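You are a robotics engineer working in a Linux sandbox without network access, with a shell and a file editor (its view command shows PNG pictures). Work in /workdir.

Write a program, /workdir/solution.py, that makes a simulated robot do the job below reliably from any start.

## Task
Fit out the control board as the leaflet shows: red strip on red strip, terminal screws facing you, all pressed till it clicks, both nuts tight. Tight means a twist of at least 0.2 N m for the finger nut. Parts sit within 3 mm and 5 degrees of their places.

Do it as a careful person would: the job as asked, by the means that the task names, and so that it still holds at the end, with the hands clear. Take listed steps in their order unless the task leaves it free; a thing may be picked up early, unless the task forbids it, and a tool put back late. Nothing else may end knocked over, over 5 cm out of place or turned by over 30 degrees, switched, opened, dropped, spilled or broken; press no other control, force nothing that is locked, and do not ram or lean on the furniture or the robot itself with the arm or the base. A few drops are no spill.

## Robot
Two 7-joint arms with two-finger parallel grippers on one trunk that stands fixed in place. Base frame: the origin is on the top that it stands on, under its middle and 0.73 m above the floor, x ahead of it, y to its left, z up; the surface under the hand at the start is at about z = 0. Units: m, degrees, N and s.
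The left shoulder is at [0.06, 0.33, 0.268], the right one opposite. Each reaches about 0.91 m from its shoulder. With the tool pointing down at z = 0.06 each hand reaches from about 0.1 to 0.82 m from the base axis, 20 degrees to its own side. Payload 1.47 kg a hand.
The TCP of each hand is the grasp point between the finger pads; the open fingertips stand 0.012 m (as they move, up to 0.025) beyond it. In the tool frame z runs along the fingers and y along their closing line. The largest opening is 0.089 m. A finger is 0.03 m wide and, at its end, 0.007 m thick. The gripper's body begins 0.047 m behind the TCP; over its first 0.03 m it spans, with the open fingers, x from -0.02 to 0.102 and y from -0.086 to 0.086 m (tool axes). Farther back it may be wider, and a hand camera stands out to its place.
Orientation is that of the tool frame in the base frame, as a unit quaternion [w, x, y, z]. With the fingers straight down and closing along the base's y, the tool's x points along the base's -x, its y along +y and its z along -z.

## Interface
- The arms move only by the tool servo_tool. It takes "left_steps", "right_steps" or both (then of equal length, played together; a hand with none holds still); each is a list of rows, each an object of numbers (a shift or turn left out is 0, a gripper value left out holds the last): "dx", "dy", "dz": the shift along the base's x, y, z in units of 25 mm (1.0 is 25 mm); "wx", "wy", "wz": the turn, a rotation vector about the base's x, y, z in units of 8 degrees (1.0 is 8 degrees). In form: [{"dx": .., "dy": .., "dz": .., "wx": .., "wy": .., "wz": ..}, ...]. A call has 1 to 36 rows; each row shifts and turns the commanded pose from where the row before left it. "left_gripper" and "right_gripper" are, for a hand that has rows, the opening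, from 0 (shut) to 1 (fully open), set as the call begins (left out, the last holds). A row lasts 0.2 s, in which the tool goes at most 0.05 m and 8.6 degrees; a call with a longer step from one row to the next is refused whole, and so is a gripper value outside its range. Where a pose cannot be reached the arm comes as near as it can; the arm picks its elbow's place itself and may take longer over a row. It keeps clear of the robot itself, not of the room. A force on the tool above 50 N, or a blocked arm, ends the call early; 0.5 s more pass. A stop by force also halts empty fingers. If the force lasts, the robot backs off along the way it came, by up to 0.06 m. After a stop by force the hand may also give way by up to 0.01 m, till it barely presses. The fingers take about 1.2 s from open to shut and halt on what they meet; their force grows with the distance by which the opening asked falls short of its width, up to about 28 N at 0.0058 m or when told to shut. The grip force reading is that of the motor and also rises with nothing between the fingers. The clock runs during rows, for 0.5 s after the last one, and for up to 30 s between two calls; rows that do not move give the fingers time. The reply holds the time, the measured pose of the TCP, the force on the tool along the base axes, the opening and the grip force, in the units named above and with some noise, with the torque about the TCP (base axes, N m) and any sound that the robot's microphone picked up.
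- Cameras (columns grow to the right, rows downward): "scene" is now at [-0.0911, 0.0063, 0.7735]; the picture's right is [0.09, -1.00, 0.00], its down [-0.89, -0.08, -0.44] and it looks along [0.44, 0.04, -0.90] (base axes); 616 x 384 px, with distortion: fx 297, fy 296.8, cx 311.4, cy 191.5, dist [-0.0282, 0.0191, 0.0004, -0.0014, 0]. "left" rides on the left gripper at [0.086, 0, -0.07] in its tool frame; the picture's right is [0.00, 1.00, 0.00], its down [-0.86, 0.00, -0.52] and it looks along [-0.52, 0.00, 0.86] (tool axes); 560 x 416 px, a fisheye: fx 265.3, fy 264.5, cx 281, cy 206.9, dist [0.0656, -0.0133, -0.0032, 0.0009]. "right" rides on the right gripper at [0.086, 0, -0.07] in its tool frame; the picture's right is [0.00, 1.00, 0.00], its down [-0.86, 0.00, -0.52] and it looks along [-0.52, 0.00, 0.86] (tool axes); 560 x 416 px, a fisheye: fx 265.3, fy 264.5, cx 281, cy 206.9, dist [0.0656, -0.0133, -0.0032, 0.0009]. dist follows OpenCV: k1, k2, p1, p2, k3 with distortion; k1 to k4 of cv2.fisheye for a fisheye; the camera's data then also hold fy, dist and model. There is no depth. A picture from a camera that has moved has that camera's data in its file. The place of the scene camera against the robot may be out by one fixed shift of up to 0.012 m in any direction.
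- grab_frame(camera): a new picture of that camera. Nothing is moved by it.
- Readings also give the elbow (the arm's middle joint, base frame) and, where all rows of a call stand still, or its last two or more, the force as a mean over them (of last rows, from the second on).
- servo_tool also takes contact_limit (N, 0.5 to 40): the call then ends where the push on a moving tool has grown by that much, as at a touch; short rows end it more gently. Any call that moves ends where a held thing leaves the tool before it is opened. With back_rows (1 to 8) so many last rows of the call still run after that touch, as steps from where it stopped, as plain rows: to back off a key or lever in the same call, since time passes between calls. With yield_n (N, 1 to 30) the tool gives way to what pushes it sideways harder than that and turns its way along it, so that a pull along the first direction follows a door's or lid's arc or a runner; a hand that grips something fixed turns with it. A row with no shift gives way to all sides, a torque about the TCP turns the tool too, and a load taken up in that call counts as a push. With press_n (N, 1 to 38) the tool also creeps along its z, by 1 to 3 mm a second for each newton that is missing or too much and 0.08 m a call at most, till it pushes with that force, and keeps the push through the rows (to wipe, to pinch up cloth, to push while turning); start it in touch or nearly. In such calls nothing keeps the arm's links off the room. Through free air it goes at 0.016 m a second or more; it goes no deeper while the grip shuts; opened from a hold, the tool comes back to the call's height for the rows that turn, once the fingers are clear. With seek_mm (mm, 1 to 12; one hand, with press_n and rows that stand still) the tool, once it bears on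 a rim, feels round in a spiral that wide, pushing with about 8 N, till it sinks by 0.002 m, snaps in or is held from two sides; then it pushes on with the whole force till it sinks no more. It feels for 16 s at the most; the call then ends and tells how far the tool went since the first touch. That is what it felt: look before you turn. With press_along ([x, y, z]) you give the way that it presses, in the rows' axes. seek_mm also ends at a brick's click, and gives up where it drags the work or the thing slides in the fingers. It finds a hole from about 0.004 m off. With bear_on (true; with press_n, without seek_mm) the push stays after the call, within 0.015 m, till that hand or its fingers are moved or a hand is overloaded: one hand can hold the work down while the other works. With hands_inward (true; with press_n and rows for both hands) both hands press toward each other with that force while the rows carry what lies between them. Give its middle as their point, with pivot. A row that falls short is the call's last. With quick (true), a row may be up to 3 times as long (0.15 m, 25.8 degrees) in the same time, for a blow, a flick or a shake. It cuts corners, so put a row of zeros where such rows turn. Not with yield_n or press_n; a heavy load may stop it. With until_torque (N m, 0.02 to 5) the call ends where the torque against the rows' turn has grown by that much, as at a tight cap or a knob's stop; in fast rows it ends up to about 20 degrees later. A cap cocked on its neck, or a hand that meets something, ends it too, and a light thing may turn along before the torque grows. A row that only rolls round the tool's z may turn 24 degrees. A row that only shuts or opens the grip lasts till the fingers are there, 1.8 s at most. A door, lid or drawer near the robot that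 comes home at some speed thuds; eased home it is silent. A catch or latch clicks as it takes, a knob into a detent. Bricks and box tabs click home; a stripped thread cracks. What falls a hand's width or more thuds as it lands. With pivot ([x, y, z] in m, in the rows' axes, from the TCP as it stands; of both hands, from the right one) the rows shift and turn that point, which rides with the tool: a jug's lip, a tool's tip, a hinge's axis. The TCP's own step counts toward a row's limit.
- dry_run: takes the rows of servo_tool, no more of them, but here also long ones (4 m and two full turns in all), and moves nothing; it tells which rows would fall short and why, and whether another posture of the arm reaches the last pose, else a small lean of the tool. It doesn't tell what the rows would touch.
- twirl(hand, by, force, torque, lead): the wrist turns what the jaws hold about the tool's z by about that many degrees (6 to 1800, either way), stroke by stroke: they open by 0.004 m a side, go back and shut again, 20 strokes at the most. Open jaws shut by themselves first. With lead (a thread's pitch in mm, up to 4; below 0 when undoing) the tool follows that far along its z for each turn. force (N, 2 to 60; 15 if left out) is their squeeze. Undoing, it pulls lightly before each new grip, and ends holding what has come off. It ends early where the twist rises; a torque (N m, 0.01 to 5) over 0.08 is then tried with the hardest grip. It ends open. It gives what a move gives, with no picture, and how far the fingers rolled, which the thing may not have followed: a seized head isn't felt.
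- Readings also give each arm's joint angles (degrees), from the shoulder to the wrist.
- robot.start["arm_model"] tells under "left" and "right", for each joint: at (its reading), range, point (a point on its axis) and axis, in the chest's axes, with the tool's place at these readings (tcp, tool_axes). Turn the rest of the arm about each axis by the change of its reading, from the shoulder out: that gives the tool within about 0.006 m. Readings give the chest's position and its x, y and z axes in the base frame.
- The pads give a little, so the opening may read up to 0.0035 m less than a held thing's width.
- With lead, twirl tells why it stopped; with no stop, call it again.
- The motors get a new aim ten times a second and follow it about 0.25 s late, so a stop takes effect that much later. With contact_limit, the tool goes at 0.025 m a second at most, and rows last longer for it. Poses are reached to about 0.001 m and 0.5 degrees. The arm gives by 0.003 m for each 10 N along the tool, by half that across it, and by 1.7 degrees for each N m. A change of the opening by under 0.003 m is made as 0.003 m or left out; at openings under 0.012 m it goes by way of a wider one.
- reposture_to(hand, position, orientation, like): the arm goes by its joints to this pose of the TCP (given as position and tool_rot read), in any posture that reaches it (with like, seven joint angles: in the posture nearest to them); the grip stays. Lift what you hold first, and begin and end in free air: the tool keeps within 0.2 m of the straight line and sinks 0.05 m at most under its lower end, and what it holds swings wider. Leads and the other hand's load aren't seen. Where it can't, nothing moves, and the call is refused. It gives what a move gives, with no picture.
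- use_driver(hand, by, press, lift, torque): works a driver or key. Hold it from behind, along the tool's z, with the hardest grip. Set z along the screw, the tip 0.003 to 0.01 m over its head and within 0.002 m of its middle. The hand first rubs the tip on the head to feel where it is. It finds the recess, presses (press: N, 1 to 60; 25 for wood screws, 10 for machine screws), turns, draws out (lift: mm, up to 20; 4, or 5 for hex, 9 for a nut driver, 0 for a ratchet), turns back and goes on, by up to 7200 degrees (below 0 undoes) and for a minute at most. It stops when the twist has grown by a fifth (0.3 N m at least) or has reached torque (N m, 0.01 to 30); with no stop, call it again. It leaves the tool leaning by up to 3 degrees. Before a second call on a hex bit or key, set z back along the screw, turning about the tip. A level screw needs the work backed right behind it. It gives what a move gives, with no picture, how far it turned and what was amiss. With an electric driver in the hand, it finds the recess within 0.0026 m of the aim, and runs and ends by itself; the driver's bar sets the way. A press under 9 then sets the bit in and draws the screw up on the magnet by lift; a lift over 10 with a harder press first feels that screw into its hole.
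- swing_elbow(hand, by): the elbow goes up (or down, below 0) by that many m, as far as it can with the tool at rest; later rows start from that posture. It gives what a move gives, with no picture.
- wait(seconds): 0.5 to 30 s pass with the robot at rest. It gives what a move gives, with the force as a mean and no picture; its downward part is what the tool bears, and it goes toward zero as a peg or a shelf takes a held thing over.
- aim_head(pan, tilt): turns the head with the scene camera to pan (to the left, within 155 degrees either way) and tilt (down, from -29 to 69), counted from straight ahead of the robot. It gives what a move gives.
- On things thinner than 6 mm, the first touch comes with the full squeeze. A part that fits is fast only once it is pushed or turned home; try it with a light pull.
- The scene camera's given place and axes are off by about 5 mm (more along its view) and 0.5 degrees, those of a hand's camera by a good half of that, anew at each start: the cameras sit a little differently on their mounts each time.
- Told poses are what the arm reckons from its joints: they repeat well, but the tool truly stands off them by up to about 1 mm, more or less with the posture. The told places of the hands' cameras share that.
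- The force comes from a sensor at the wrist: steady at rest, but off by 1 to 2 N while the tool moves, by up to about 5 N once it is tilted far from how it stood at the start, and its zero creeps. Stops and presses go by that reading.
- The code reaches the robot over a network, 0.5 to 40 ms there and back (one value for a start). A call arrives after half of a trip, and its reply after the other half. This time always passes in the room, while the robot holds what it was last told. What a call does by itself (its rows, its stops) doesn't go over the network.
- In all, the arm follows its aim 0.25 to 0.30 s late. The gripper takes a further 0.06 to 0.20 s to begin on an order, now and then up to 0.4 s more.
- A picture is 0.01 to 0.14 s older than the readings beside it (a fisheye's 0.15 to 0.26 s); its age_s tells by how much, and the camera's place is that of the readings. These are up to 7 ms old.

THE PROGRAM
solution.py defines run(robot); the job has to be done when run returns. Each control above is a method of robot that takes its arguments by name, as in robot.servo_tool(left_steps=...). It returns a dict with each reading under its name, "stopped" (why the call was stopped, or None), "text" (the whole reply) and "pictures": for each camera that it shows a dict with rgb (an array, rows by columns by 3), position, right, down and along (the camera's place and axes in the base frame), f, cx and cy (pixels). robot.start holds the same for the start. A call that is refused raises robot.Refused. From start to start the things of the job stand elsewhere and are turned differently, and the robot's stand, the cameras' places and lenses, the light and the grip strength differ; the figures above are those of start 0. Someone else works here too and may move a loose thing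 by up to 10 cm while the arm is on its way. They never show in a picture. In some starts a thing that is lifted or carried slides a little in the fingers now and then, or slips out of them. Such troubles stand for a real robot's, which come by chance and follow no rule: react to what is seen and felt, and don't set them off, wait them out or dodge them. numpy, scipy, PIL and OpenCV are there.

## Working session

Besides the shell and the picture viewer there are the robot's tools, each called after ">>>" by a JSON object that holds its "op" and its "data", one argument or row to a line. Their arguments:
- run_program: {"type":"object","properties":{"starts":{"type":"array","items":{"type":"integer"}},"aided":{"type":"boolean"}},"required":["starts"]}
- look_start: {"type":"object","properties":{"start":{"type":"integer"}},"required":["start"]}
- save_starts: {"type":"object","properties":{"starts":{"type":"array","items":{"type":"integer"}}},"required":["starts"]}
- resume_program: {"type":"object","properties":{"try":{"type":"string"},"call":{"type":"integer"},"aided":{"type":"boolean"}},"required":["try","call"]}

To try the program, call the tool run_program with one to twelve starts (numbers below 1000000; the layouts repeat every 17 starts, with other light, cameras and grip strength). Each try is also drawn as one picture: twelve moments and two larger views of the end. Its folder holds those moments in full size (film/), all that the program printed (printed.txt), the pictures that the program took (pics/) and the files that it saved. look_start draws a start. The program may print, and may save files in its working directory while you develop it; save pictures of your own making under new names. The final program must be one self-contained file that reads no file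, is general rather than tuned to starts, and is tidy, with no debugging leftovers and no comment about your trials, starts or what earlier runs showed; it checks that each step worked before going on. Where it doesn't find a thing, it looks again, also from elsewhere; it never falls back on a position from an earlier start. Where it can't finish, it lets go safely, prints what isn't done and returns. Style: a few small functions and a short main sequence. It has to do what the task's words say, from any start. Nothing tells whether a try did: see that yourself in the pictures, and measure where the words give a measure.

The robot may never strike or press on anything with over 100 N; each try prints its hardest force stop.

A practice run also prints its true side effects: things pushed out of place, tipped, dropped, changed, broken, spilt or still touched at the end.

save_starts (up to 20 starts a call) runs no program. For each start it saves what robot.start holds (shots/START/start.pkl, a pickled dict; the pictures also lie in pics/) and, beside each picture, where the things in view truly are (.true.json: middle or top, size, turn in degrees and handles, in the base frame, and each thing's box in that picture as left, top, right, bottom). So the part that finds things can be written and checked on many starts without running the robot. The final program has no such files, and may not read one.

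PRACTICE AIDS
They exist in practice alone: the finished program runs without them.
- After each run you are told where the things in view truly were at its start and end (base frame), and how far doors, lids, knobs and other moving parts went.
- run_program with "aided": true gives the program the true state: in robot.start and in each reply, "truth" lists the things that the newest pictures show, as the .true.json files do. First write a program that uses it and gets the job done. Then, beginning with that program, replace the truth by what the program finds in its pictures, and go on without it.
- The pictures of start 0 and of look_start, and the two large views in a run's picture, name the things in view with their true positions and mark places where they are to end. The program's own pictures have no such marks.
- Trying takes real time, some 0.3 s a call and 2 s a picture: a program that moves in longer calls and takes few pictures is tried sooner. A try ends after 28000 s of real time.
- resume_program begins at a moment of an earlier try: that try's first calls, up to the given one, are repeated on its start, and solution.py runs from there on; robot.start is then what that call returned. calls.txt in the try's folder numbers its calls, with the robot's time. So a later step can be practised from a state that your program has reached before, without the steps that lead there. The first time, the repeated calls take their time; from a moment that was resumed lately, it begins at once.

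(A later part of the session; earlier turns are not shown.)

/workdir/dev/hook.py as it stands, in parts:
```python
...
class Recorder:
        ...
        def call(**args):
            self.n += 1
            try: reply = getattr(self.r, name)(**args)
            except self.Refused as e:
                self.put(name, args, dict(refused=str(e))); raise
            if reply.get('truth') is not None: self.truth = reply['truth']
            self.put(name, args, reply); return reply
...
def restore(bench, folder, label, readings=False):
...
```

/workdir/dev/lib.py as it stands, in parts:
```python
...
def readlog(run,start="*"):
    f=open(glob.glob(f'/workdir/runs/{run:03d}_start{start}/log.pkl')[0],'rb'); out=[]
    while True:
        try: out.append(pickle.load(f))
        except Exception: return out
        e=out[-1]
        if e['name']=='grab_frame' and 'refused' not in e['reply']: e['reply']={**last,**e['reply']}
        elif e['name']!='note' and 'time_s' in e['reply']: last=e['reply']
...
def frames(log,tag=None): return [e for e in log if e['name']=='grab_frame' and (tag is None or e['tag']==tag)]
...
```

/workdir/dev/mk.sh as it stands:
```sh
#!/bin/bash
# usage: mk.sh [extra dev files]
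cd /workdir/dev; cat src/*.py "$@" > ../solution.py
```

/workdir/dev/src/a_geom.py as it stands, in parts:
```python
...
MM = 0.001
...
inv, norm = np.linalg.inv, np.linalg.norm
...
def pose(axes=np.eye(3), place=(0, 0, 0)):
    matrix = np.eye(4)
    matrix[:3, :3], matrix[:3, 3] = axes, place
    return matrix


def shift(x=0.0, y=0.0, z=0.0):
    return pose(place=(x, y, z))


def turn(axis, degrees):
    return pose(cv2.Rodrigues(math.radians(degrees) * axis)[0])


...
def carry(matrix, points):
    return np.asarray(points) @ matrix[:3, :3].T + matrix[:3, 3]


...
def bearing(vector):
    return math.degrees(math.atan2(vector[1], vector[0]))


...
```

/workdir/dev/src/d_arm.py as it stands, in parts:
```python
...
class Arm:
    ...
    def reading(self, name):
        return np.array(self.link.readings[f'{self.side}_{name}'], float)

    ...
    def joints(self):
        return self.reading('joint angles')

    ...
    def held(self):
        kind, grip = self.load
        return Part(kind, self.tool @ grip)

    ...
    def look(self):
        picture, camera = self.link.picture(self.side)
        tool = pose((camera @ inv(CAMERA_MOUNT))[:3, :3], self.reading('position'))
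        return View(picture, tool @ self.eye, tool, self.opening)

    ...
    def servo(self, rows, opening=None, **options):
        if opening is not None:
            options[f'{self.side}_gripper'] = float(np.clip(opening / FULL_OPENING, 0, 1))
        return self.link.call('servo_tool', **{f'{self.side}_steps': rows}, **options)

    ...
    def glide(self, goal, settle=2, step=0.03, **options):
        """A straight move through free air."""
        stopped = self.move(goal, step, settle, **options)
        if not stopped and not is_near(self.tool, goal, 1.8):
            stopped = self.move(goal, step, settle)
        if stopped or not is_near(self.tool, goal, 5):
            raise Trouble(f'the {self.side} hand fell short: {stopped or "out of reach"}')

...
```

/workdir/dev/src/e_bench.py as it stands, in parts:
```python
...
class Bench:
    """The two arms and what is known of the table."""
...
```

>>> {"op": "resume_program", "data": {
  "try": "012_start0",
  "call": 384
}}

```text
start 0: the program ran to its end; ended at 901 s after 192 calls; force stops 0; side effects: cb nut0 is still touched; picture: runs/014_start0/film.png
truly, at the start (base frame, m): bridge pillar middle [0.392, 0.396, 0.013], turned 100.0 degrees; bridge pillar middle [0.469, 0.136, 0.013], turned -34.0 degrees; fan bridge middle [0.341, 0.26, 0.007], turned -12.0 degrees; blue motor driver middle [0.179, 0.193, 0.007], turned 58.0 degrees; blue motor driver middle [0.443, -0.018, 0.007], turned -76.0 degrees; blue motor driver middle [0.117, -0.12, 0.007], turned 14.0 degrees; blue motor driver middle [0.28, -0.115, 0.007], turned 111.0 degrees; gold motor driver middle [0.282, -0.288, 0.007], turned 57.0 degrees; gold motor driver middle [0.146, -0.008, 0.007], turned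 -76.0 degrees; radio module middle [0.492, 0.085, 0.007], turned 147.0 degrees; ten amp fuse middle [0.196, -0.046, 0.002], turned -86.0 degrees; fifteen amp fuse middle [0.473, -0.211, 0.002], turned 52.0 degrees; twenty amp fuse middle [0.219, -0.092, 0.002], turned -130.0 degrees; terminal block middle [0.437, 0.068, 0.006], turned 151.0 degrees; terminal block middle [0.213, -0.235, 0.006], turned 102.0 degrees; terminal block middle [0.191, 0.008, 0.006], turned 132.0 degrees
truly, at the end (base frame, m): bridge pillar middle [0.374, -0.026, 0.027], turned -18.0 degrees; fan bridge middle [0.374, 0.071, 0.047], turned 89.0 degrees; blue motor driver middle [0.179, 0.193, 0.007], turned 58.0 degrees; blue motor driver middle [0.443, -0.018, 0.007], turned -76.0 degrees; blue motor driver middle [0.117, -0.12, 0.007], turned 14.0 degrees; gold motor driver middle [0.282, -0.288, 0.007], turned 57.0 degrees; gold motor driver middle [0.146, -0.008, 0.007], turned -76.0 degrees; radio module middle [0.334, 0.021, 0.02], turned -87.0 degrees; ten amp fuse middle [0.196, -0.046, 0.002], turned -86.0 degrees; fifteen amp fuse middle [0.473, -0.211, 0.002], turned 52.0 degrees; twenty amp fuse middle [0.305, 0.09, 0.021], turned -90.0 degrees; terminal block middle [0.3, 0.028, 0.021], turned -90.0 degrees; terminal block middle [0.213, -0.235, 0.006], turned 102.0 degrees; terminal block middle [0.191, 0.008, 0.006], turned 132.0 degrees; finger nut middle [0.373, 0.163, 0.06], turned -42.0 degrees; finger nut middle [0.466, 0.425, 0.007], turned 52.0 degrees
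.1] [-0.3  0.1 -0.1] [-0.02 -0.04  0.  ] 14.1 743.0 
    down [-0.5  0.4 -0.7 -0.2 -0.1  0.1] [0.1 0.2 0.4] [-0.03  0.02 -0.01] 14.1 744.8 [" row 6 (left hand): the force on the tool changed by as much as was asked; the commanded pose now lies on the row's line, as far along as the tool got"]
   take 98 fan bridge [341. 260.   7.] right fit pitch 0
bridge right 44.0 board [-0.372  1.112  0.     0.     0.    -0.128]
[bridge] call 106 t=776 real=227 cpu=22
    IN  [-0.1  0.4] 0 -> [-0.   0.4  9.7] [ 0.4 -0.1 -0.1] [0.03 0.04 0.02] 
    --  [1.  0.4] 0 -> [ 0.6  0.  10.5] [ 0.3  0.2 -0.3] [-0.02  0.1  -0.03] 
    --  [-1.   0.2] 0 -> [-1.1  0.1 10.4] [ 0.8  0.  -0.3] [0.   0.12 0.01] 
    --  [2.1 0.2] 0 -> [ 2.3  0.2 11.9] [0.4 0.1 2.9] [-0.35  0.09  0.  ] 
    --  [-1.8  0.3] 0 -> [-1.6  0.3 10.7] [ 0.7  0.1 -0.3] [0.   0.06 0.05] 
    --  [0.3 1. ] 0 -> [ 0.5  1.1 10.8] [ 0.6  0.1 -0.5] [-0.02  0.09  0.02] 
    --  [ 0.5 -1.1] 0 -> [ 0.4 -0.9 11.3] [ 0.6  0.1 -0.2] [0.   0.1  0.02] 
    --  [-0.4  2.2] 0 -> [-0.   2.1 11.8] [0.9 0.2 1.9] [-0.19  0.11  0.03] 
    --  [ 0.5 -2.4] 0 -> [ 1.  -2.1 11.7] [0.2 0.2 2.8] [-0.3   0.08 -0.01] 
    IN  [ 0.1 -1. ] 0.7 -> [-0.5 -1.   9.8] [-0.6  0.4 -0. ] [-0.06  0.13 -0.14] 
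    IN  [-1.1  0. ] -0.7 -> [-0.7  0.3  9.6] [ 0.8 -0.8  0.1] [0.01 0.07 0.56] 
    down [ 0.8 -0.5  1.5  0.1 -0.2 -0.3] [ 0.7 -0.1 -0.2] [0.02 0.1  0.02] 44.0 826.9 
    down [ 0.3 -0.7 -0.6  0.5 -0.2 -0.4] [0.5 0.  0.6] [0.02 0.11 0.02] 44.0 828.7 ["row 6 (right hand): the force on the tool changed by as much as was asked; the commanded pose now lies on the row's line, as far along as the tool got"]
   take 154 finger nut [397. 344.   7.] left fit pitch 0
nut1 left 25.9 board [-1.539 -0.788  0.     0.     0.     0.629]
[nut1] call 163 t=860 real=321 cpu=31
    IN  [-0.1  0.3] 0 -> [-0.  -0.5  6.1] [-1.6 -0.3  2.5] [ 0.   -0.05 -0.02] 
    IN  [ 1.1 -0.3] 0 -> [ 0.4 -0.2  5.9] [-2.4  0.8  4.2] [-0.01  0.05 -0.01] 
    IN  [-1.2 -0.2] 0 -> [-0.3 -0.6  6.2] [2.  0.6 2.4] [ 0.   -0.05 -0.01] 
    --  [ 2.2 -0.1] 0 -> [ 0.5 -0.   6.6] [-4.8  1.4  6.2] [-0.07  0.07 -0.01] 
    --  [-2.2  0.1] 0 -> [-0.5 -0.3  6.8] [2.9 1.5 3. ] [-0.03 -0.06 -0.01] 
    --  [0.1 1.3] 0 -> [0.3 0.4 7.3] [-3.   0.8  7.4] [ 0.04  0.14 -0.02] 
    --  [-0.1 -1.3] 0 -> [ 0.  -0.7  7.2] [-2.7  2.6  7.4] [-0.02  0.15 -0.02] 
    --  [0.3 2.1] 0 -> [0.1 0.6 7.1] [-1.4 -1.2  6.6] [-0.1   0.19 -0.02] 
    --  [-0.2 -2.6] 0 -> [ 1.1 -3.2  9.3] [-2.8  0.5 10.3] [0.01 0.1  0.  ]
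```

```bash
cd /workdir/runs/014_start0; head -34 printed.txt | sed 's/\[\]//g; s/  */ /g' | cut -c1-210; cd /workdir/dev; python - <<'E'
from lib import *
log=readlog(14,0); F=frames(log)
ims=[cv2.resize(cv2.imread(f'/workdir/runs/014_start0/h_{n}.jpg'),(600,300)) for n in ('pil1','pil2','bridge','nut1')]
top=np.vstack([np.hstack(ims[:2]),np.hstack(ims[2:])])
f=cv2.imread('/workdir/runs/014_start0/film.png')[600:]
cv2.imwrite('/workdir/v/a.png',np.vstack([top,cv2.resize(f,(1200,375))]))
E
```

```text
 (2, 0) y6 [ 2.2 -0.5 5.9 0.2 -0.1 0.1] [-0.5 0.5 5.5] [-0.02 -0.04 -0.01] 20.4 606.4 
 (2, 0) y16 [ 2.3 -0.4 5.7 -0.3 -0.4 -0.1] [-1.7 0.2 15.5] [ 0.02 -0.06 0. ] 20.4 608.1 
 (2, 0) y28 [ 2.7 -0.4 5.1 -0.6 -0.9 -0.3] [-3. -0.1 27.5] [ 0.01 -0.19 -0.02] 20.4 609.9 
 up [-3.2 6.6 8.9 0.4 0. -0.2] [ 0. 0.1 -0.3] [-0.01 0. -0.01] 20.4 611.9 
 (0, 2.2) y6 [ 0. 2.4 5.4 -0.3 0.7 -0.3] [0.7 0. 3.8] [-0.03 0.1 0. ] 20.4 615.0 
 (0, 2.2) y16 [ 0.1 2.4 5.2 -0.4 0.7 -0.3] [-0.2 0.7 14.8] [-0.08 0.16 0. ] 20.4 616.8 
 (0, 2.2) y28 [-0.1 4.6 -0.3 -0.3 0. 0.1] [ 2.9 3.4 24.5] [-0.02 0.2 0. ] 20.7 618.7 
 up [-5.3 9.3 9.8 0.9 0.8 0.1] [-0.3 0.3 -0.4] [-0.05 -0.05 -0.01] 20.7 620.7 
 (0, 0) y6 [-0. -0.3 4.3 0.2 -0.1 -0.3] [ 0.1 -0.2 5.8] [0.08 0.07 0. ] 20.7 624.0 
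 (0, 0) y16 [-0. -0.4 4. 0.5 0.4 -0.2] [ 0.6 0.6 14.7] [ 0.08 0.15 -0.02] 20.7 625.8 
 (0, 0) y28 [-0.1 -2.2 -0.7 0.3 0.2 -0.3] [ 2. -6. 15.5] [-0.12 -0.06 0.05] 20.4 627.5 
 y1 [-0.9 -2.3 -0.9 0.7 0.8 -0.3] [ 1.4 -2.6 0.4] [-0.08 0. 0.02] 20.4 629.3 
 take 25 pillar [391. 396. 13.] left fit pitch 0
pil1 left 14.1 board [-0.144 -0.232 0. 0. 0. 0.156]
[pil1] call 32 t=659 real=85 cpu=10
 IN [-0.1 -0.2] 0 -> [ 0.2 -0.1 34.8] [0. 0.3 0. ] [-0.07 0. 0. ] 
 IN [ 0.6 -0. ] 0 -> [ 0.8 -0.1 35.7] [-1.5 0.8 2.9] [0. 0.07 0. ] 
 IN [-0.6 -0. ] 0 -> [-0.7 -0. 34.7] [ 0.8 0.4 -0.2] [-0.01 0.08 -0.01] 
 -- [ 2. -0.3] 0 -> [ 2.1 -0.1 36.8] [-2.2 1. 4.7] [ 0.02 0.03 -0.01] 
 IN [-1.9 -0.1] 0 -> [-1. -0.3 35.8] [1.2 1.4 3. ] [-0.04 -0.08 0. ] 
 IN [-0.3 1. ] 0 -> [ 0.2 0.9 33.6] [ 0.2 0.4 -0.2] [-0.07 0.03 -0.01] 
 IN [ 0.2 -1.2] 0 -> [ 0.6 -0.9 35.9] [-0.5 1.8 4.6] [0. 0.01 0. ] 
 IN [-0.2 2. ] 0 -> [ 0.7 0.7 35.5] [-1.4 -0.5 3. ] [-0.08 0.05 -0.01] 
 -- [ 0. -2.2] 0 -> [ 0.5 -2.7 37. ] [-1.7 1.2 6.8] [0.04 0.11 0. ] 
 down [0. 0. 1.1 0.2 0.1 0.2] [-0.1 0.2 -0.5] [-0.03 0. -0.01] 14.1 702.8 
 down [ 0.3 0. -1.4 0.2 0.1 0.2] [0.4 0.4 0.2] [-0.06 0.09 -0.01] 14.1 704.8 [" row 7 (left hand): the force on the tool changed by as much as was asked; the commanded pose now lies on the row's line, as far al
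 take 73 pillar [469. 136. 13.] left fit pitch 0
pil2 left 14.1 board [-0.316 0.168 0. 0. 0. -0.153]
[pil2] call 80 t=730 real=172 cpu=17
 down [-0.6 0.7 1.6 -0.2 -0.1 0.1] [-0.3 0.1 -0.1] [-0.02 -0.04 0. ] 14.1 743.0 
 down [-0.5 0.4 -0.7 -0.2 -0.1 0.1] [0.1 0.2 0.4] [-0.03 0.02 -0.01] 14.1 744.8 [" row 6 (left hand): the force on the tool changed by as much as was asked; the commanded pose now lies on the row's line, as far
 take 98 fan bridge [341. 260. 7.] right fit pitch 0
bridge right 44.0 board [-0.372 1.112 0. 0. 0. -0.128]
[bridge] call 106 t=776 real=227 cpu=22
```

View /workdir/v/a.png

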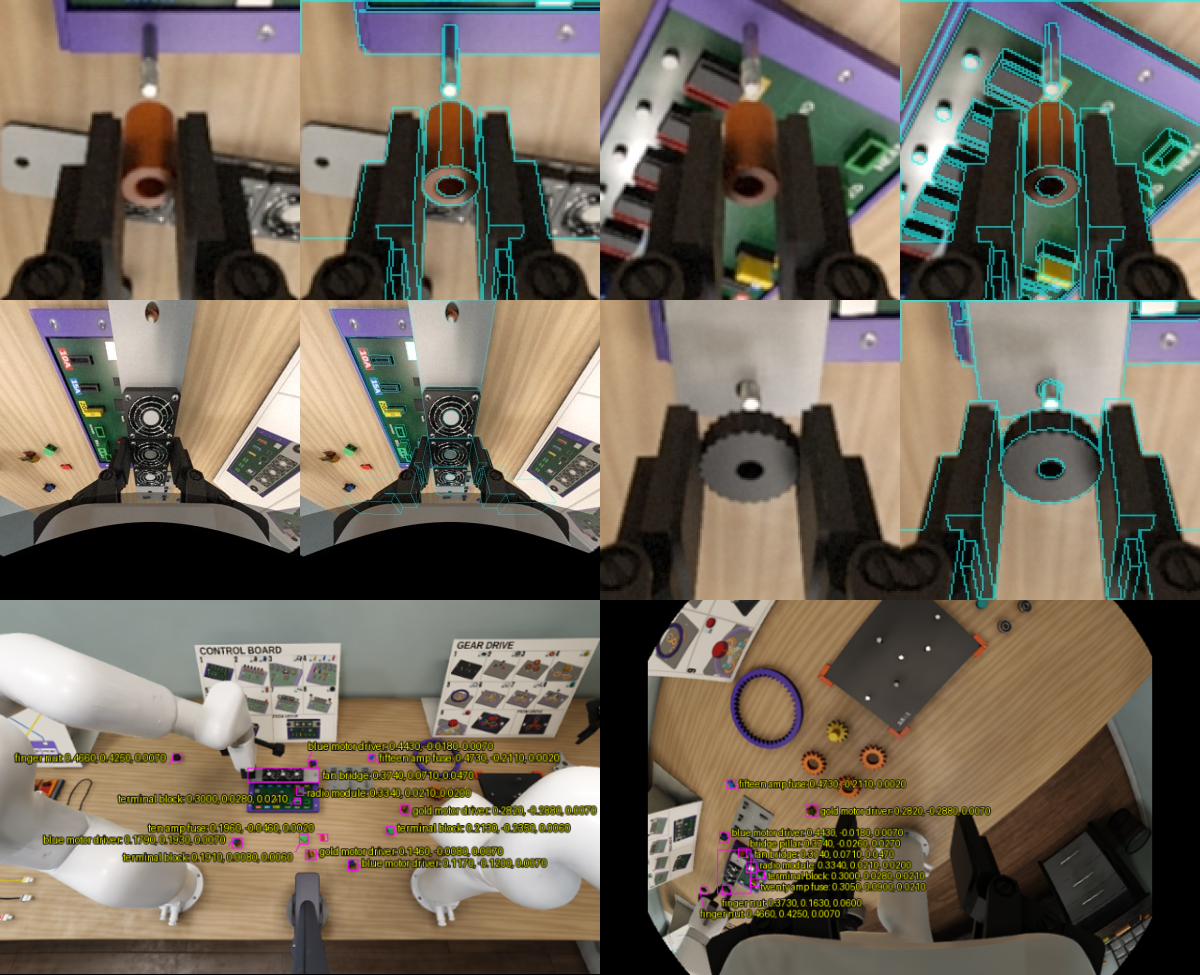

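```bash
cd /workdir/dev; cat > x5.py <<'E'
def extra(r):
    return [l for l in r['text'].split('\n') if not l.startswith(('left_', 'right_', 'chest', 'head', 'time_s'))] or ''
def show(arm, seat, tag):
    print('   ', tag, ((arm.held.pose - seat)[:3, 3] / MM).round(1), arm.reading('ft_force').round(1), arm.reading('wrist_torque'), round(arm.opening / MM, 1), round(arm.link.readings['time_s'], 1), arm.joints[6], extra(arm.link.readings), flush=True)
def run(robot):
    robot = Recorder(robot); bench = Bench(robot)
    restore(bench, '/workdir/runs/014_start0', 'nut1')
    arm = bench.arms[0]; kind, grip = arm.load
    seat = shift(*carry(bench.board, (.034, .096, .0442))) @ turn(Z, bearing(arm.held.pose[:, 0]))
    arm.glide(shift(z=.010) @ seat @ inv(grip), step=.005); show(arm, seat, 'over')
    arm.servo([{}] * 6, press_n=4, yield_n=1); show(arm, seat, 'p4')
    arm.servo([{'wz': -2}] * 8 + [{}], press_n=4); show(arm, seat, 'turn')
    arm.servo([{}] * 4, press_n=1, yield_n=1); show(arm, seat, 'p1')
    for k in range(5):
        r = bench.link.call('twirl', hand='left', by=720, force=15, torque=0.3, lead=1.0); show(arm, seat, 'twirl'); print([k for k in r if not k.startswith(('left', 'right'))], [t for t in r.get('truth') or [] if 'nut' in t['name']])
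        v = arm.look(); print([t for t in robot.truth or [] if 'nut' in t['name'] or 'bridge' in t['name']])
        if r['stopped']: break
    arm.aim = arm.tool; arm.glide(shift(z=.04) @ arm.tool); arm.look()
E
./mk.sh hook.py x5.py
```

```text
(no output)
```

>>> {"op": "resume_program", "data": {
  "try": "014_start0",
  "call": 547,
  "aided": true
}}

```text
start 0: the program ran to its end; ended at 1039 s after 12 calls; force stops 0; side effects: none; picture: runs/015_start0/film.png
truly, at the start (base frame, m): bridge pillar middle [0.392, 0.396, 0.013], turned 100.0 degrees; bridge pillar middle [0.469, 0.136, 0.013], turned -34.0 degrees; fan bridge middle [0.341, 0.26, 0.007], turned -12.0 degrees; blue motor driver middle [0.179, 0.193, 0.007], turned 58.0 degrees; blue motor driver middle [0.443, -0.018, 0.007], turned -76.0 degrees; blue motor driver middle [0.117, -0.12, 0.007], turned 14.0 degrees; blue motor driver middle [0.28, -0.115, 0.007], turned 111.0 degrees; gold motor driver middle [0.282, -0.288, 0.007], turned 57.0 degrees; gold motor driver middle [0.146, -0.008, 0.007], turned -76.0 degrees; radio module middle [0.492, 0.085, 0.007], turned 147.0 degrees; ten amp fuse middle [0.196, -0.046, 0.002], turned -86.0 degrees; fifteen amp fuse middle [0.473, -0.211, 0.002], turned 52.0 degrees; twenty amp fuse middle [0.219, -0.092, 0.002], turned -130.0 degrees; terminal block middle [0.437, 0.068, 0.006], turned 151.0 degrees; terminal block middle [0.213, -0.235, 0.006], turned 102.0 degrees; terminal block middle [0.191, 0.008, 0.006], turned 132.0 degrees
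truly, at the end (base frame, m): bridge pillar middle [0.374, -0.026, 0.027], turned -18.0 degrees; fan bridge middle [0.374, 0.071, 0.047], turned 90.0 degrees; blue motor driver middle [0.179, 0.193, 0.007], turned 58.0 degrees; blue motor driver middle [0.443, -0.018, 0.007], turned -76.0 degrees; blue motor driver middle [0.117, -0.12, 0.007], turned 14.0 degrees; gold motor driver middle [0.282, -0.288, 0.007], turned 57.0 degrees; gold motor driver middle [0.146, -0.008, 0.007], turned -76.0 degrees; radio module middle [0.334, 0.021, 0.02], turned -87.0 degrees; ten amp fuse middle [0.196, -0.046, 0.002], turned -86.0 degrees; fifteen amp fuse middle [0.473, -0.211, 0.002], turned 52.0 degrees; twenty amp fuse middle [0.305, 0.09, 0.021], turned -90.0 degrees; terminal block middle [0.3, 0.028, 0.021], turned -90.0 degrees; terminal block middle [0.213, -0.235, 0.006], turned 102.0 degrees; terminal block middle [0.191, 0.008, 0.006], turned 132.0 degrees; finger nut middle [0.374, 0.166, 0.05], turned -63.0 degrees; finger nut middle [0.466, 0.425, 0.007], turned 52.0 degrees
.07 -0.02 -0.01] 38.9 926.5 4.0 ['fingers rolled: 720.0', 'strokes: 6']
['stopped', 'text', 'time_s', 'chest position', 'chest axes', 'head pan, tilt', 'fingers rolled', 'strokes', 'truth', 'pictures'] []
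[{'name': 'bridge pillar', 'centre': [0.374, 0.166, 0.027], 'size': [0.014, 0.014, 0.026], 'yaw': -10.0, 'tilt': 0, 'foot_top_z': [0.014, 0.04]}, {'name': 'bridge pillar', 'centre': [0.374, -0.026, 0.027], 'size': [0.014, 0.014, 0.026], 'yaw': -18.0, 'tilt': 0, 'foot_top_z': [0.014, 0.04]}, {'name': 'fan bridge', 'centre': [0.374, 0.071, 0.047], 'size': [0.212, 0.044, 0.014], 'yaw': 90.0, 'tilt': 0, 'foot_top_z': [0.04, 0.054]}]
    twirl [-0.2  0.   2.6] [ 0.   0.1 -0.1] [-0.02 -0.01 -0.01] 38.9 977.5 5.6 ['fingers rolled: 720.0', 'strokes: 6']
['stopped', 'text', 'time_s', 'chest position', 'chest axes', 'head pan, tilt', 'fingers rolled', 'strokes', 'truth', 'pictures'] []
[{'name': 'bridge pillar', 'centre': [0.374, 0.166, 0.027], 'size': [0.014, 0.014, 0.026], 'yaw': -10.0, 'tilt': 0, 'foot_top_z': [0.014, 0.04]}, {'name': 'bridge pillar', 'centre': [0.374, -0.026, 0.027], 'size': [0.014, 0.014, 0.026], 'yaw': -18.0, 'tilt': 0, 'foot_top_z': [0.014, 0.04]}, {'name': 'fan bridge', 'centre': [0.374, 0.071, 0.047], 'size': [0.212, 0.044, 0.014], 'yaw': 90.0, 'tilt': 0, 'foot_top_z': [0.04, 0.054]}, {'name': 'finger nut', 'centre': [0.374, 0.166, 0.052], 'size': [0.026, 0.026, 0.013], 'yaw': -151.0, 'tilt': 0, 'foot_top_z': [0.046, 0.059]}]
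    twirl [ 0.7 -0.2  0.5] [-0.3 -0.1 -0.4] [ 0.   -0.05 -0.01] 38.9 1037.1 11.4 ['fingers rolled: 624.0', 'strokes: 7', 'stopped: the twist at the wrist rose to the torque asked for']
['stopped', 'text', 'time_s', 'chest position', 'chest axes', 'head pan, tilt', 'fingers rolled', 'strokes', 'truth', 'pictures'] [{'name': 'finger nut', 'centre': [0.374, 0.166, 0.05], 'size': [0.026, 0.026, 0.013], 'yaw': -63.0, 'tilt': 0, 'foot_top_z': [0.044, 0.057]}]
[{'name': 'bridge pillar', 'centre': [0.374, 0.166, 0.027], 'size': [0.014, 0.014, 0.026], 'yaw': -10.0, 'tilt': 0, 'foot_top_z': [0.014, 0.04]}, {'name': 'bridge pillar', 'centre': [0.374, -0.026, 0.027], 'size': [0.014, 0.014, 0.026], 'yaw': -18.0, 'tilt': 0, 'foot_top_z': [0.014, 0.04]}, {'name': 'fan bridge', 'centre': [0.374, 0.071, 0.047], 'size': [0.212, 0.044, 0.014], 'yaw': 90.0, 'tilt': 0, 'foot_top_z': [0.04, 0.054]}, {'name': 'finger nut', 'centre': [0.374, 0.166, 0.05], 'size': [0.026, 0.026, 0.013], 'yaw': -63.0, 'tilt': 0, 'foot_top_z': [0.044, 0.057]}]
```

```bash
cd /workdir/runs/015_start0; head -5 printed.txt | cut -c1-200; cat calls.txt | tail -13; cd /workdir/dev; python - <<'E'
from lib import *
log=readlog(15,0)
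for e in log:
    if e['name']=='twirl': print(round(e['real']), e['reply']['text'].split('head pan')[1]); 
    else: print(e['name'],round(e.get('real',0)))
E
```

```text
    over [-0.5 -0.   9.6] [-0.3  0.2 -0.2] [-0.03 -0.03  0.  ] 25.9 862.0 -65.3 ["left joints allow a turn about the tool's z of: [110.0, -240.0]"]
    p4 [-0.3 -0.8  6.1] [-0.3  1.   4. ] [-0.03 -0.02 -0.02] 25.9 863.8 -65.1 ["left joints allow a turn about the tool's z of: [110.0, -240.0]"]
    turn [-0.5 -0.3  5.5] [-0.4 -4.3  3.3] [-0.02 -0.02  0.02] 25.9 866.0 -175.9 ['left hand out of reach, approached as far as the arm can: row 8 (row 8: joint 7 at its end (1 is at the shoulder); sh
    p1 [-0.4 -0.4  5.5] [ 3.3 -0.4 -0.4] [-0.04 -0.15 -0.01] 25.9 867.3 -175.7 ["left joints allow a turn about the tool's z of: [0.0, -350.0]"]
    twirl [-0.1 -0.2  4.1] [-0.2  0.4 -0.4] [-0.07 -0.02 -0.01] 38.9 926.5 4.0 ['fingers rolled: 720.0', 'strokes: 6']
547 860.2 s grab_frame
548 862.0 s servo_tool
549 863.8 s servo_tool
550 866.0 s servo_tool
551 867.3 s servo_tool
552 926.5 s twirl
553 926.6 s grab_frame
554 977.5 s twirl
555 977.6 s grab_frame
556 1037.1 s twirl
557 1037.2 s grab_frame
558 1038.6 s servo_tool
559 1038.6 s grab_frame
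start 0
servo_tool 3
servo_tool 5
servo_tool 9
servo_tool 11
70 , tilt: [0.0, 60.0]
fingers rolled: 720.0
strokes: 6
grab_frame 72
125 , tilt: [0.0, 60.0]
fingers rolled: 720.0
strokes: 6
grab_frame 127
205 , tilt: [0.0, 60.0]
fingers rolled: 624.0
strokes: 7
stopped: the twist at the wrist rose to the torque asked for
grab_frame 207
servo_tool 208
grab_frame 209
```

```bash
cd /workdir/dev; ls -la . src; wc -l src/*.py; cat mk.sh; cat hook.py
```

```text
.:
total 264
drwxr-xr-x 4 agent agent 4096 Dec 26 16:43 .
drwxr-xr-x 8 agent agent 4096 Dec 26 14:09 ..
-rw-r--r-- 1 agent agent 1870 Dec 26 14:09 base.py
-rw-r--r-- 1 agent agent 5648 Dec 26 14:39 base2.py
-rw-r--r-- 1 agent agent  657 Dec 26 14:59 board.json
-rw-r--r-- 1 agent agent 4282 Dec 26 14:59 boardposes.pkl
-rw-r--r-- 1 agent agent 3853 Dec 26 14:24 cal0.pkl
-rw-r--r-- 1 agent agent 3566 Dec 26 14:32 cal0left.pkl
-rw-r--r-- 1 agent agent 3566 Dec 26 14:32 cal0right.pkl
-rw-r--r-- 1 agent agent  859 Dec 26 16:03 calls.py
-rw-r--r-- 1 agent agent 1816 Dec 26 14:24 cam.py
-rw-r--r-- 1 agent agent  293 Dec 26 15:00 corr.pkl
-rw-r--r-- 1 agent agent  200 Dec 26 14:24 corr0.npy
-rw-r--r-- 1 agent agent  200 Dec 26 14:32 corr0left.npy
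-rw-r--r-- 1 agent agent  200 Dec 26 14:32 corr0right.npy
-rw-r--r-- 1 agent agent 1350 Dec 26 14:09 e1.py
-rw-r--r-- 1 agent agent 2934 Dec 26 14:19 e2.py
-rw-r--r-- 1 agent agent 2463 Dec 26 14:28 e3.py
-rw-r--r-- 1 agent agent 4010 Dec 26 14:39 e4.py
-rw-r--r-- 1 agent agent 2279 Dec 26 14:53 f_board.py
-rw-r--r-- 1 agent agent 1767 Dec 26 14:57 f_board2.py
-rw-r--r-- 1 agent agent  733 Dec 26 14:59 f_cal.py
-rw-r--r-- 1 agent agent 4641 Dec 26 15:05 f_parts.py
-rw-r--r-- 1 agent agent 2167 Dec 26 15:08 h.py
-rw-r--r-- 1 agent agent 5431 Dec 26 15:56 hook.py
-rw-r--r-- 1 agent agent 1168 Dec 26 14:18 kin.py
-rw-r--r-- 1 agent agent 4778 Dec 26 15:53 lib.py
-rwxr-xr-x 1 agent agent   97 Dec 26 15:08 mk.sh
-rw-r--r-- 1 agent agent  806 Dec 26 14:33 mv.py
drwxr-xr-x 2 agent agent 4096 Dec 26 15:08 old
-rw-r--r-- 1 agent agent  729 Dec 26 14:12 sheet.py
drwxr-xr-x 2 agent agent 4096 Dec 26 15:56 src
-rw-r--r-- 1 agent agent 1420 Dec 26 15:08 t1.py
-rw-r--r-- 1 agent agent  445 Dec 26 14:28 t2.py
-rw-r--r-- 1 agent agent 1268 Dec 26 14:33 t3.py
-rw-r--r-- 1 agent agent 1111 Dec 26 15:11 t_a.py
-rw-r--r-- 1 agent agent  895 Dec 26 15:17 t_b.py
-rw-r--r-- 1 agent agent 2821 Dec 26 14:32 t_ba.py
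-rw-r--r-- 1 agent agent 1182 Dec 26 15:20 t_c.py
-rw-r--r-- 1 agent agent  701 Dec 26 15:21 t_d.py
-rw-r--r-- 1 agent agent 1378 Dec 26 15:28 t_e.py
-rw-r--r-- 1 agent agent 1525 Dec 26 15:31 t_f.py
-rw-r--r-- 1 agent agent  962 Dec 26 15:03 t_fing.py
-rw-r--r-- 1 agent agent  629 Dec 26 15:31 t_g.py
-rw-r--r-- 1 agent agent 1110 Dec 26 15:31 t_h.py
-rw-r--r-- 1 agent agent 3632 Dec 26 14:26 t_ho.py
-rw-r--r-- 1 agent agent  475 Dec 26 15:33 t_i.py
-rw-r--r-- 1 agent agent  743 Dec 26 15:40 t_j.py
-rw-r--r-- 1 agent agent 1133 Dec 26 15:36 t_k.py
-rw-r--r-- 1 agent agent 1195 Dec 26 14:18 t_kin.py
-rw-r--r-- 1 agent agent  758 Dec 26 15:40 t_l.py
-rw-r--r-- 1 agent agent 1037 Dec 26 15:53 t_m.py
-rw-r--r-- 1 agent agent 1031 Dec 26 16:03 t_n.py
-rw-r--r-- 1 agent agent 1594 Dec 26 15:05 t_nut.py
-rw-r--r-- 1 agent agent  797 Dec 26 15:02 t_top.py
-rw-r--r-- 1 agent agent 2165 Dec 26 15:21 x1.py
-rw-r--r-- 1 agent agent 2252 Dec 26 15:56 x2.py
-rw-r--r-- 1 agent agent 1997 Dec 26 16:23 x3.py
-rw-r--r-- 1 agent agent 4137 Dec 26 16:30 x4.py
-rw-r--r-- 1 agent agent 1445 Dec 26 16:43 x5.py

src:
total 96
drwxr-xr-x 2 agent agent  4096 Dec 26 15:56 .
drwxr-xr-x 4 agent agent  4096 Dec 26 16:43 ..
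-rw-r--r-- 1 agent agent  4584 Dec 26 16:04 a_geom.py
-rw-r--r-- 1 agent agent  9133 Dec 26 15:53 b_models.py
-rw-r--r-- 1 agent agent 14033 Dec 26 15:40 c_view.py
-rw-r--r-- 1 agent agent 15463 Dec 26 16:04 d_arm.py
-rw-r--r-- 1 agent agent  8095 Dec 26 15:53 e_bench.py
-rw-r--r-- 1 agent agent  6419 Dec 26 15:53 f_find.py
-rw-r--r-- 1 agent agent  6878 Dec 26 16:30 g_plan.py
-rw-r--r-- 1 agent agent  9462 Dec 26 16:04 h_handle.py
  129 src/a_geom.py
  192 src/b_models.py
  260 src/c_view.py
  324 src/d_arm.py
  173 src/e_bench.py
  115 src/f_find.py
  122 src/g_plan.py
  174 src/h_handle.py
 1489 total
#!/bin/bash
# usage: mk.sh [extra dev files]
cd /workdir/dev; cat src/*.py "$@" > ../solution.py


# ======== development hook (not part of the final program)
import pickle as _pk, time as _tm, sys as _sys, io as _io, zlib as _zl
np.set_printoptions(precision=3, suppress=True, linewidth=200)
cv2.setNumThreads(1)
class Recorder:
    def __init__(self, robot):
        self.r, self.Refused, self.start = robot, robot.Refused, robot.start
        self.f = open('log.pkl', 'wb'); self.t0 = _tm.time(); self.truth = robot.start.get('truth'); self.tag = ''; self.things = {}; self.n = 0
        self.put('start', {}, robot.start)
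    def put(self, name, args, reply):
        fr = _sys._getframe(2); stack = []
        while fr and len(stack) < 12:
            stack.append(fr.f_code.co_name); fr = fr.f_back
        reply = dict(reply)
        reply['pictures'] = {k: {**p, 'rgb': cv2.imencode('.png', np.asarray(p['rgb']))[1]} for k, p in (reply.get('pictures') or {}).items()}
        _pk.dump(dict(name=name, args=args, reply=reply, real=_tm.time() - self.t0, cpu=_tm.process_time(), stack=stack, tag=self.tag, n=self.n), self.f); self.f.flush()
    def note(self, what, **data):
        _pk.dump(dict(name='note', what=what, data=data, tag=self.tag, n=self.n), self.f); self.f.flush()
    def __getattr__(self, name):
        def call(**args):
            self.n += 1
            try: reply = getattr(self.r, name)(**args)
            except self.Refused as e:
                self.put(name, args, dict(refused=str(e))); raise
            if reply.get('truth') is not None: self.truth = reply['truth']
            self.put(name, args, reply); return reply
        return call
_NAMED = {**{k.name: k for k in KINDS}, **{k.name + '.s': k.shape for k in KINDS}, 'BOARD': BOARD, 'TRAY': TRAY}
def _name(o): return next(k for k, v in _NAMED.items() if v is o)
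def checkpoint(bench, label):
    t = bench.terrain; rec = bench.link.robot
    d = dict(board=bench.board, fitted=[(_name(s), p) for s, p in bench.fitted], scenery=[(_name(s), p) for s, p in bench.scenery], visited=bench.visited,
             parts=[(p.kind.name, p.pose) for p in bench.parts], misses=bench.misses, strange=t.strange > 0, loose=t.loose, n=rec.n,
             arms=[(a.eye, a.load and (a.load[0].name, a.load[1])) for a in bench.arms], readings={k: v for k, v in bench.link.readings.items() if k not in ('pictures',)})
    if getattr(bench, '_saved', None) is not bench.views:
        bench._saved, bench._vf = bench.views, f'views_{rec.n}.pkl'
        open(bench._vf, 'wb').write(_zl.compress(_pk.dumps([{**v.__dict__, 'rgb': v.rgb.astype(np.float16)} for v in bench.views]), 1))
    d['views'] = bench._vf
    open(f'cp_{label}.pkl', 'wb').write(_zl.compress(_pk.dumps(d), 1))
    print(f'[{label}] call {rec.n} t={bench.link.readings["time_s"]:.0f} real={_tm.time() - rec.t0:.0f} cpu={_tm.process_time():.0f}', flush=True)
def restore(bench, folder, label, readings=False):
    d = _pk.loads(_zl.decompress(open(f'{folder}/cp_{label}.pkl', 'rb').read()))
    bench.board, bench.visited, bench.misses = d['board'], d['visited'], d['misses']
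    bench.fitted, bench.scenery = ([(_NAMED[s], p) for s, p in d[k]] for k in ('fitted', 'scenery'))
    bench.parts = [Part(_NAMED[k], p) for k, p in d['parts']]
    bench.redraw(); bench.terrain.set_strange(d['strange']); bench.terrain.loose = d['loose']
    for a, (eye, load) in zip(bench.arms, d['arms']): a.eye, a.load = eye, load and (_NAMED[load[0]], load[1])
    bench.views = []
    for v in _pk.loads(_zl.decompress(open(f'{folder}/{d["views"]}', 'rb').read())):
        w = View.__new__(View); w.__dict__.update(v); w.rgb = w.rgb.astype(np.float32); bench.views.append(w)
    if readings: bench.link.readings = d['readings']
    return d
def _sheet(name, patches, *scenes):
    rows = []
    for scene in ((), *scenes):
        row = []
        for P in patches:
            k = max(1, 300 // P.size); im = np.clip(cv2.resize(P.rgb * (.5 + .5 * P.usable[..., None]).astype(np.float32), None, fx=k, fy=k, interpolation=cv2.INTER_CUBIC), 0, 255)
            im = (255 * (im / 255) ** .7).astype(np.uint8)[:, :, ::-1].copy()
            if scene:
                t = P.render(scene, k)[0]; e = (t != np.roll(t, 1, 0)) | (t != np.roll(t, 1, 1)); im[e] = im[e] * .4 + np.array([255, 255, 0]) * .6
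            row.append(cv2.resize(im, (300, 300), interpolation=cv2.INTER_AREA))
        rows.append(np.hstack(row))
    cv2.imwrite(name, np.hstack(rows), [cv2.IMWRITE_JPEG_QUALITY, 90])
_gauge = gauge
def gauge(holder, views, *a, **k):
    before = holder.load[1]; rec = holder.link.robot
    rec.note('gauge', side=holder.side, kind=holder.load[0].name, grip=before, hands=[(x.tool, x.opening) for x in (holder, holder.other)], eyes={x.side: x.eye for x in (holder, holder.other)})
    try: return _gauge(holder, views, *a, **k)
    finally:
        if holder.load:
            kind, grip = holder.load; c = pose(place=carry(before, kind.shape.middle))
            print('   gauge', rec.n, holder.side, offset(c, grip @ inv(before) @ c).round(1))
            _sheet(f'g_{rec.n:04d}.jpg', [Patch(v, holder.held.middle, kind.shape.radius * 1.8, past_fingers=False) for v in views], [holder.held.item, holder.fingers, holder.other.fingers])
_take = take
def take(bench, arm, hold, part):
    print('   take', bench.link.robot.n, part.kind.name, (part.middle / MM).round(), arm.side, hold.purpose, 'pitch', round(math.degrees(math.asin(hold.tool[2, 0]))), flush=True)
    return _take(bench, arm, hold, part)
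```

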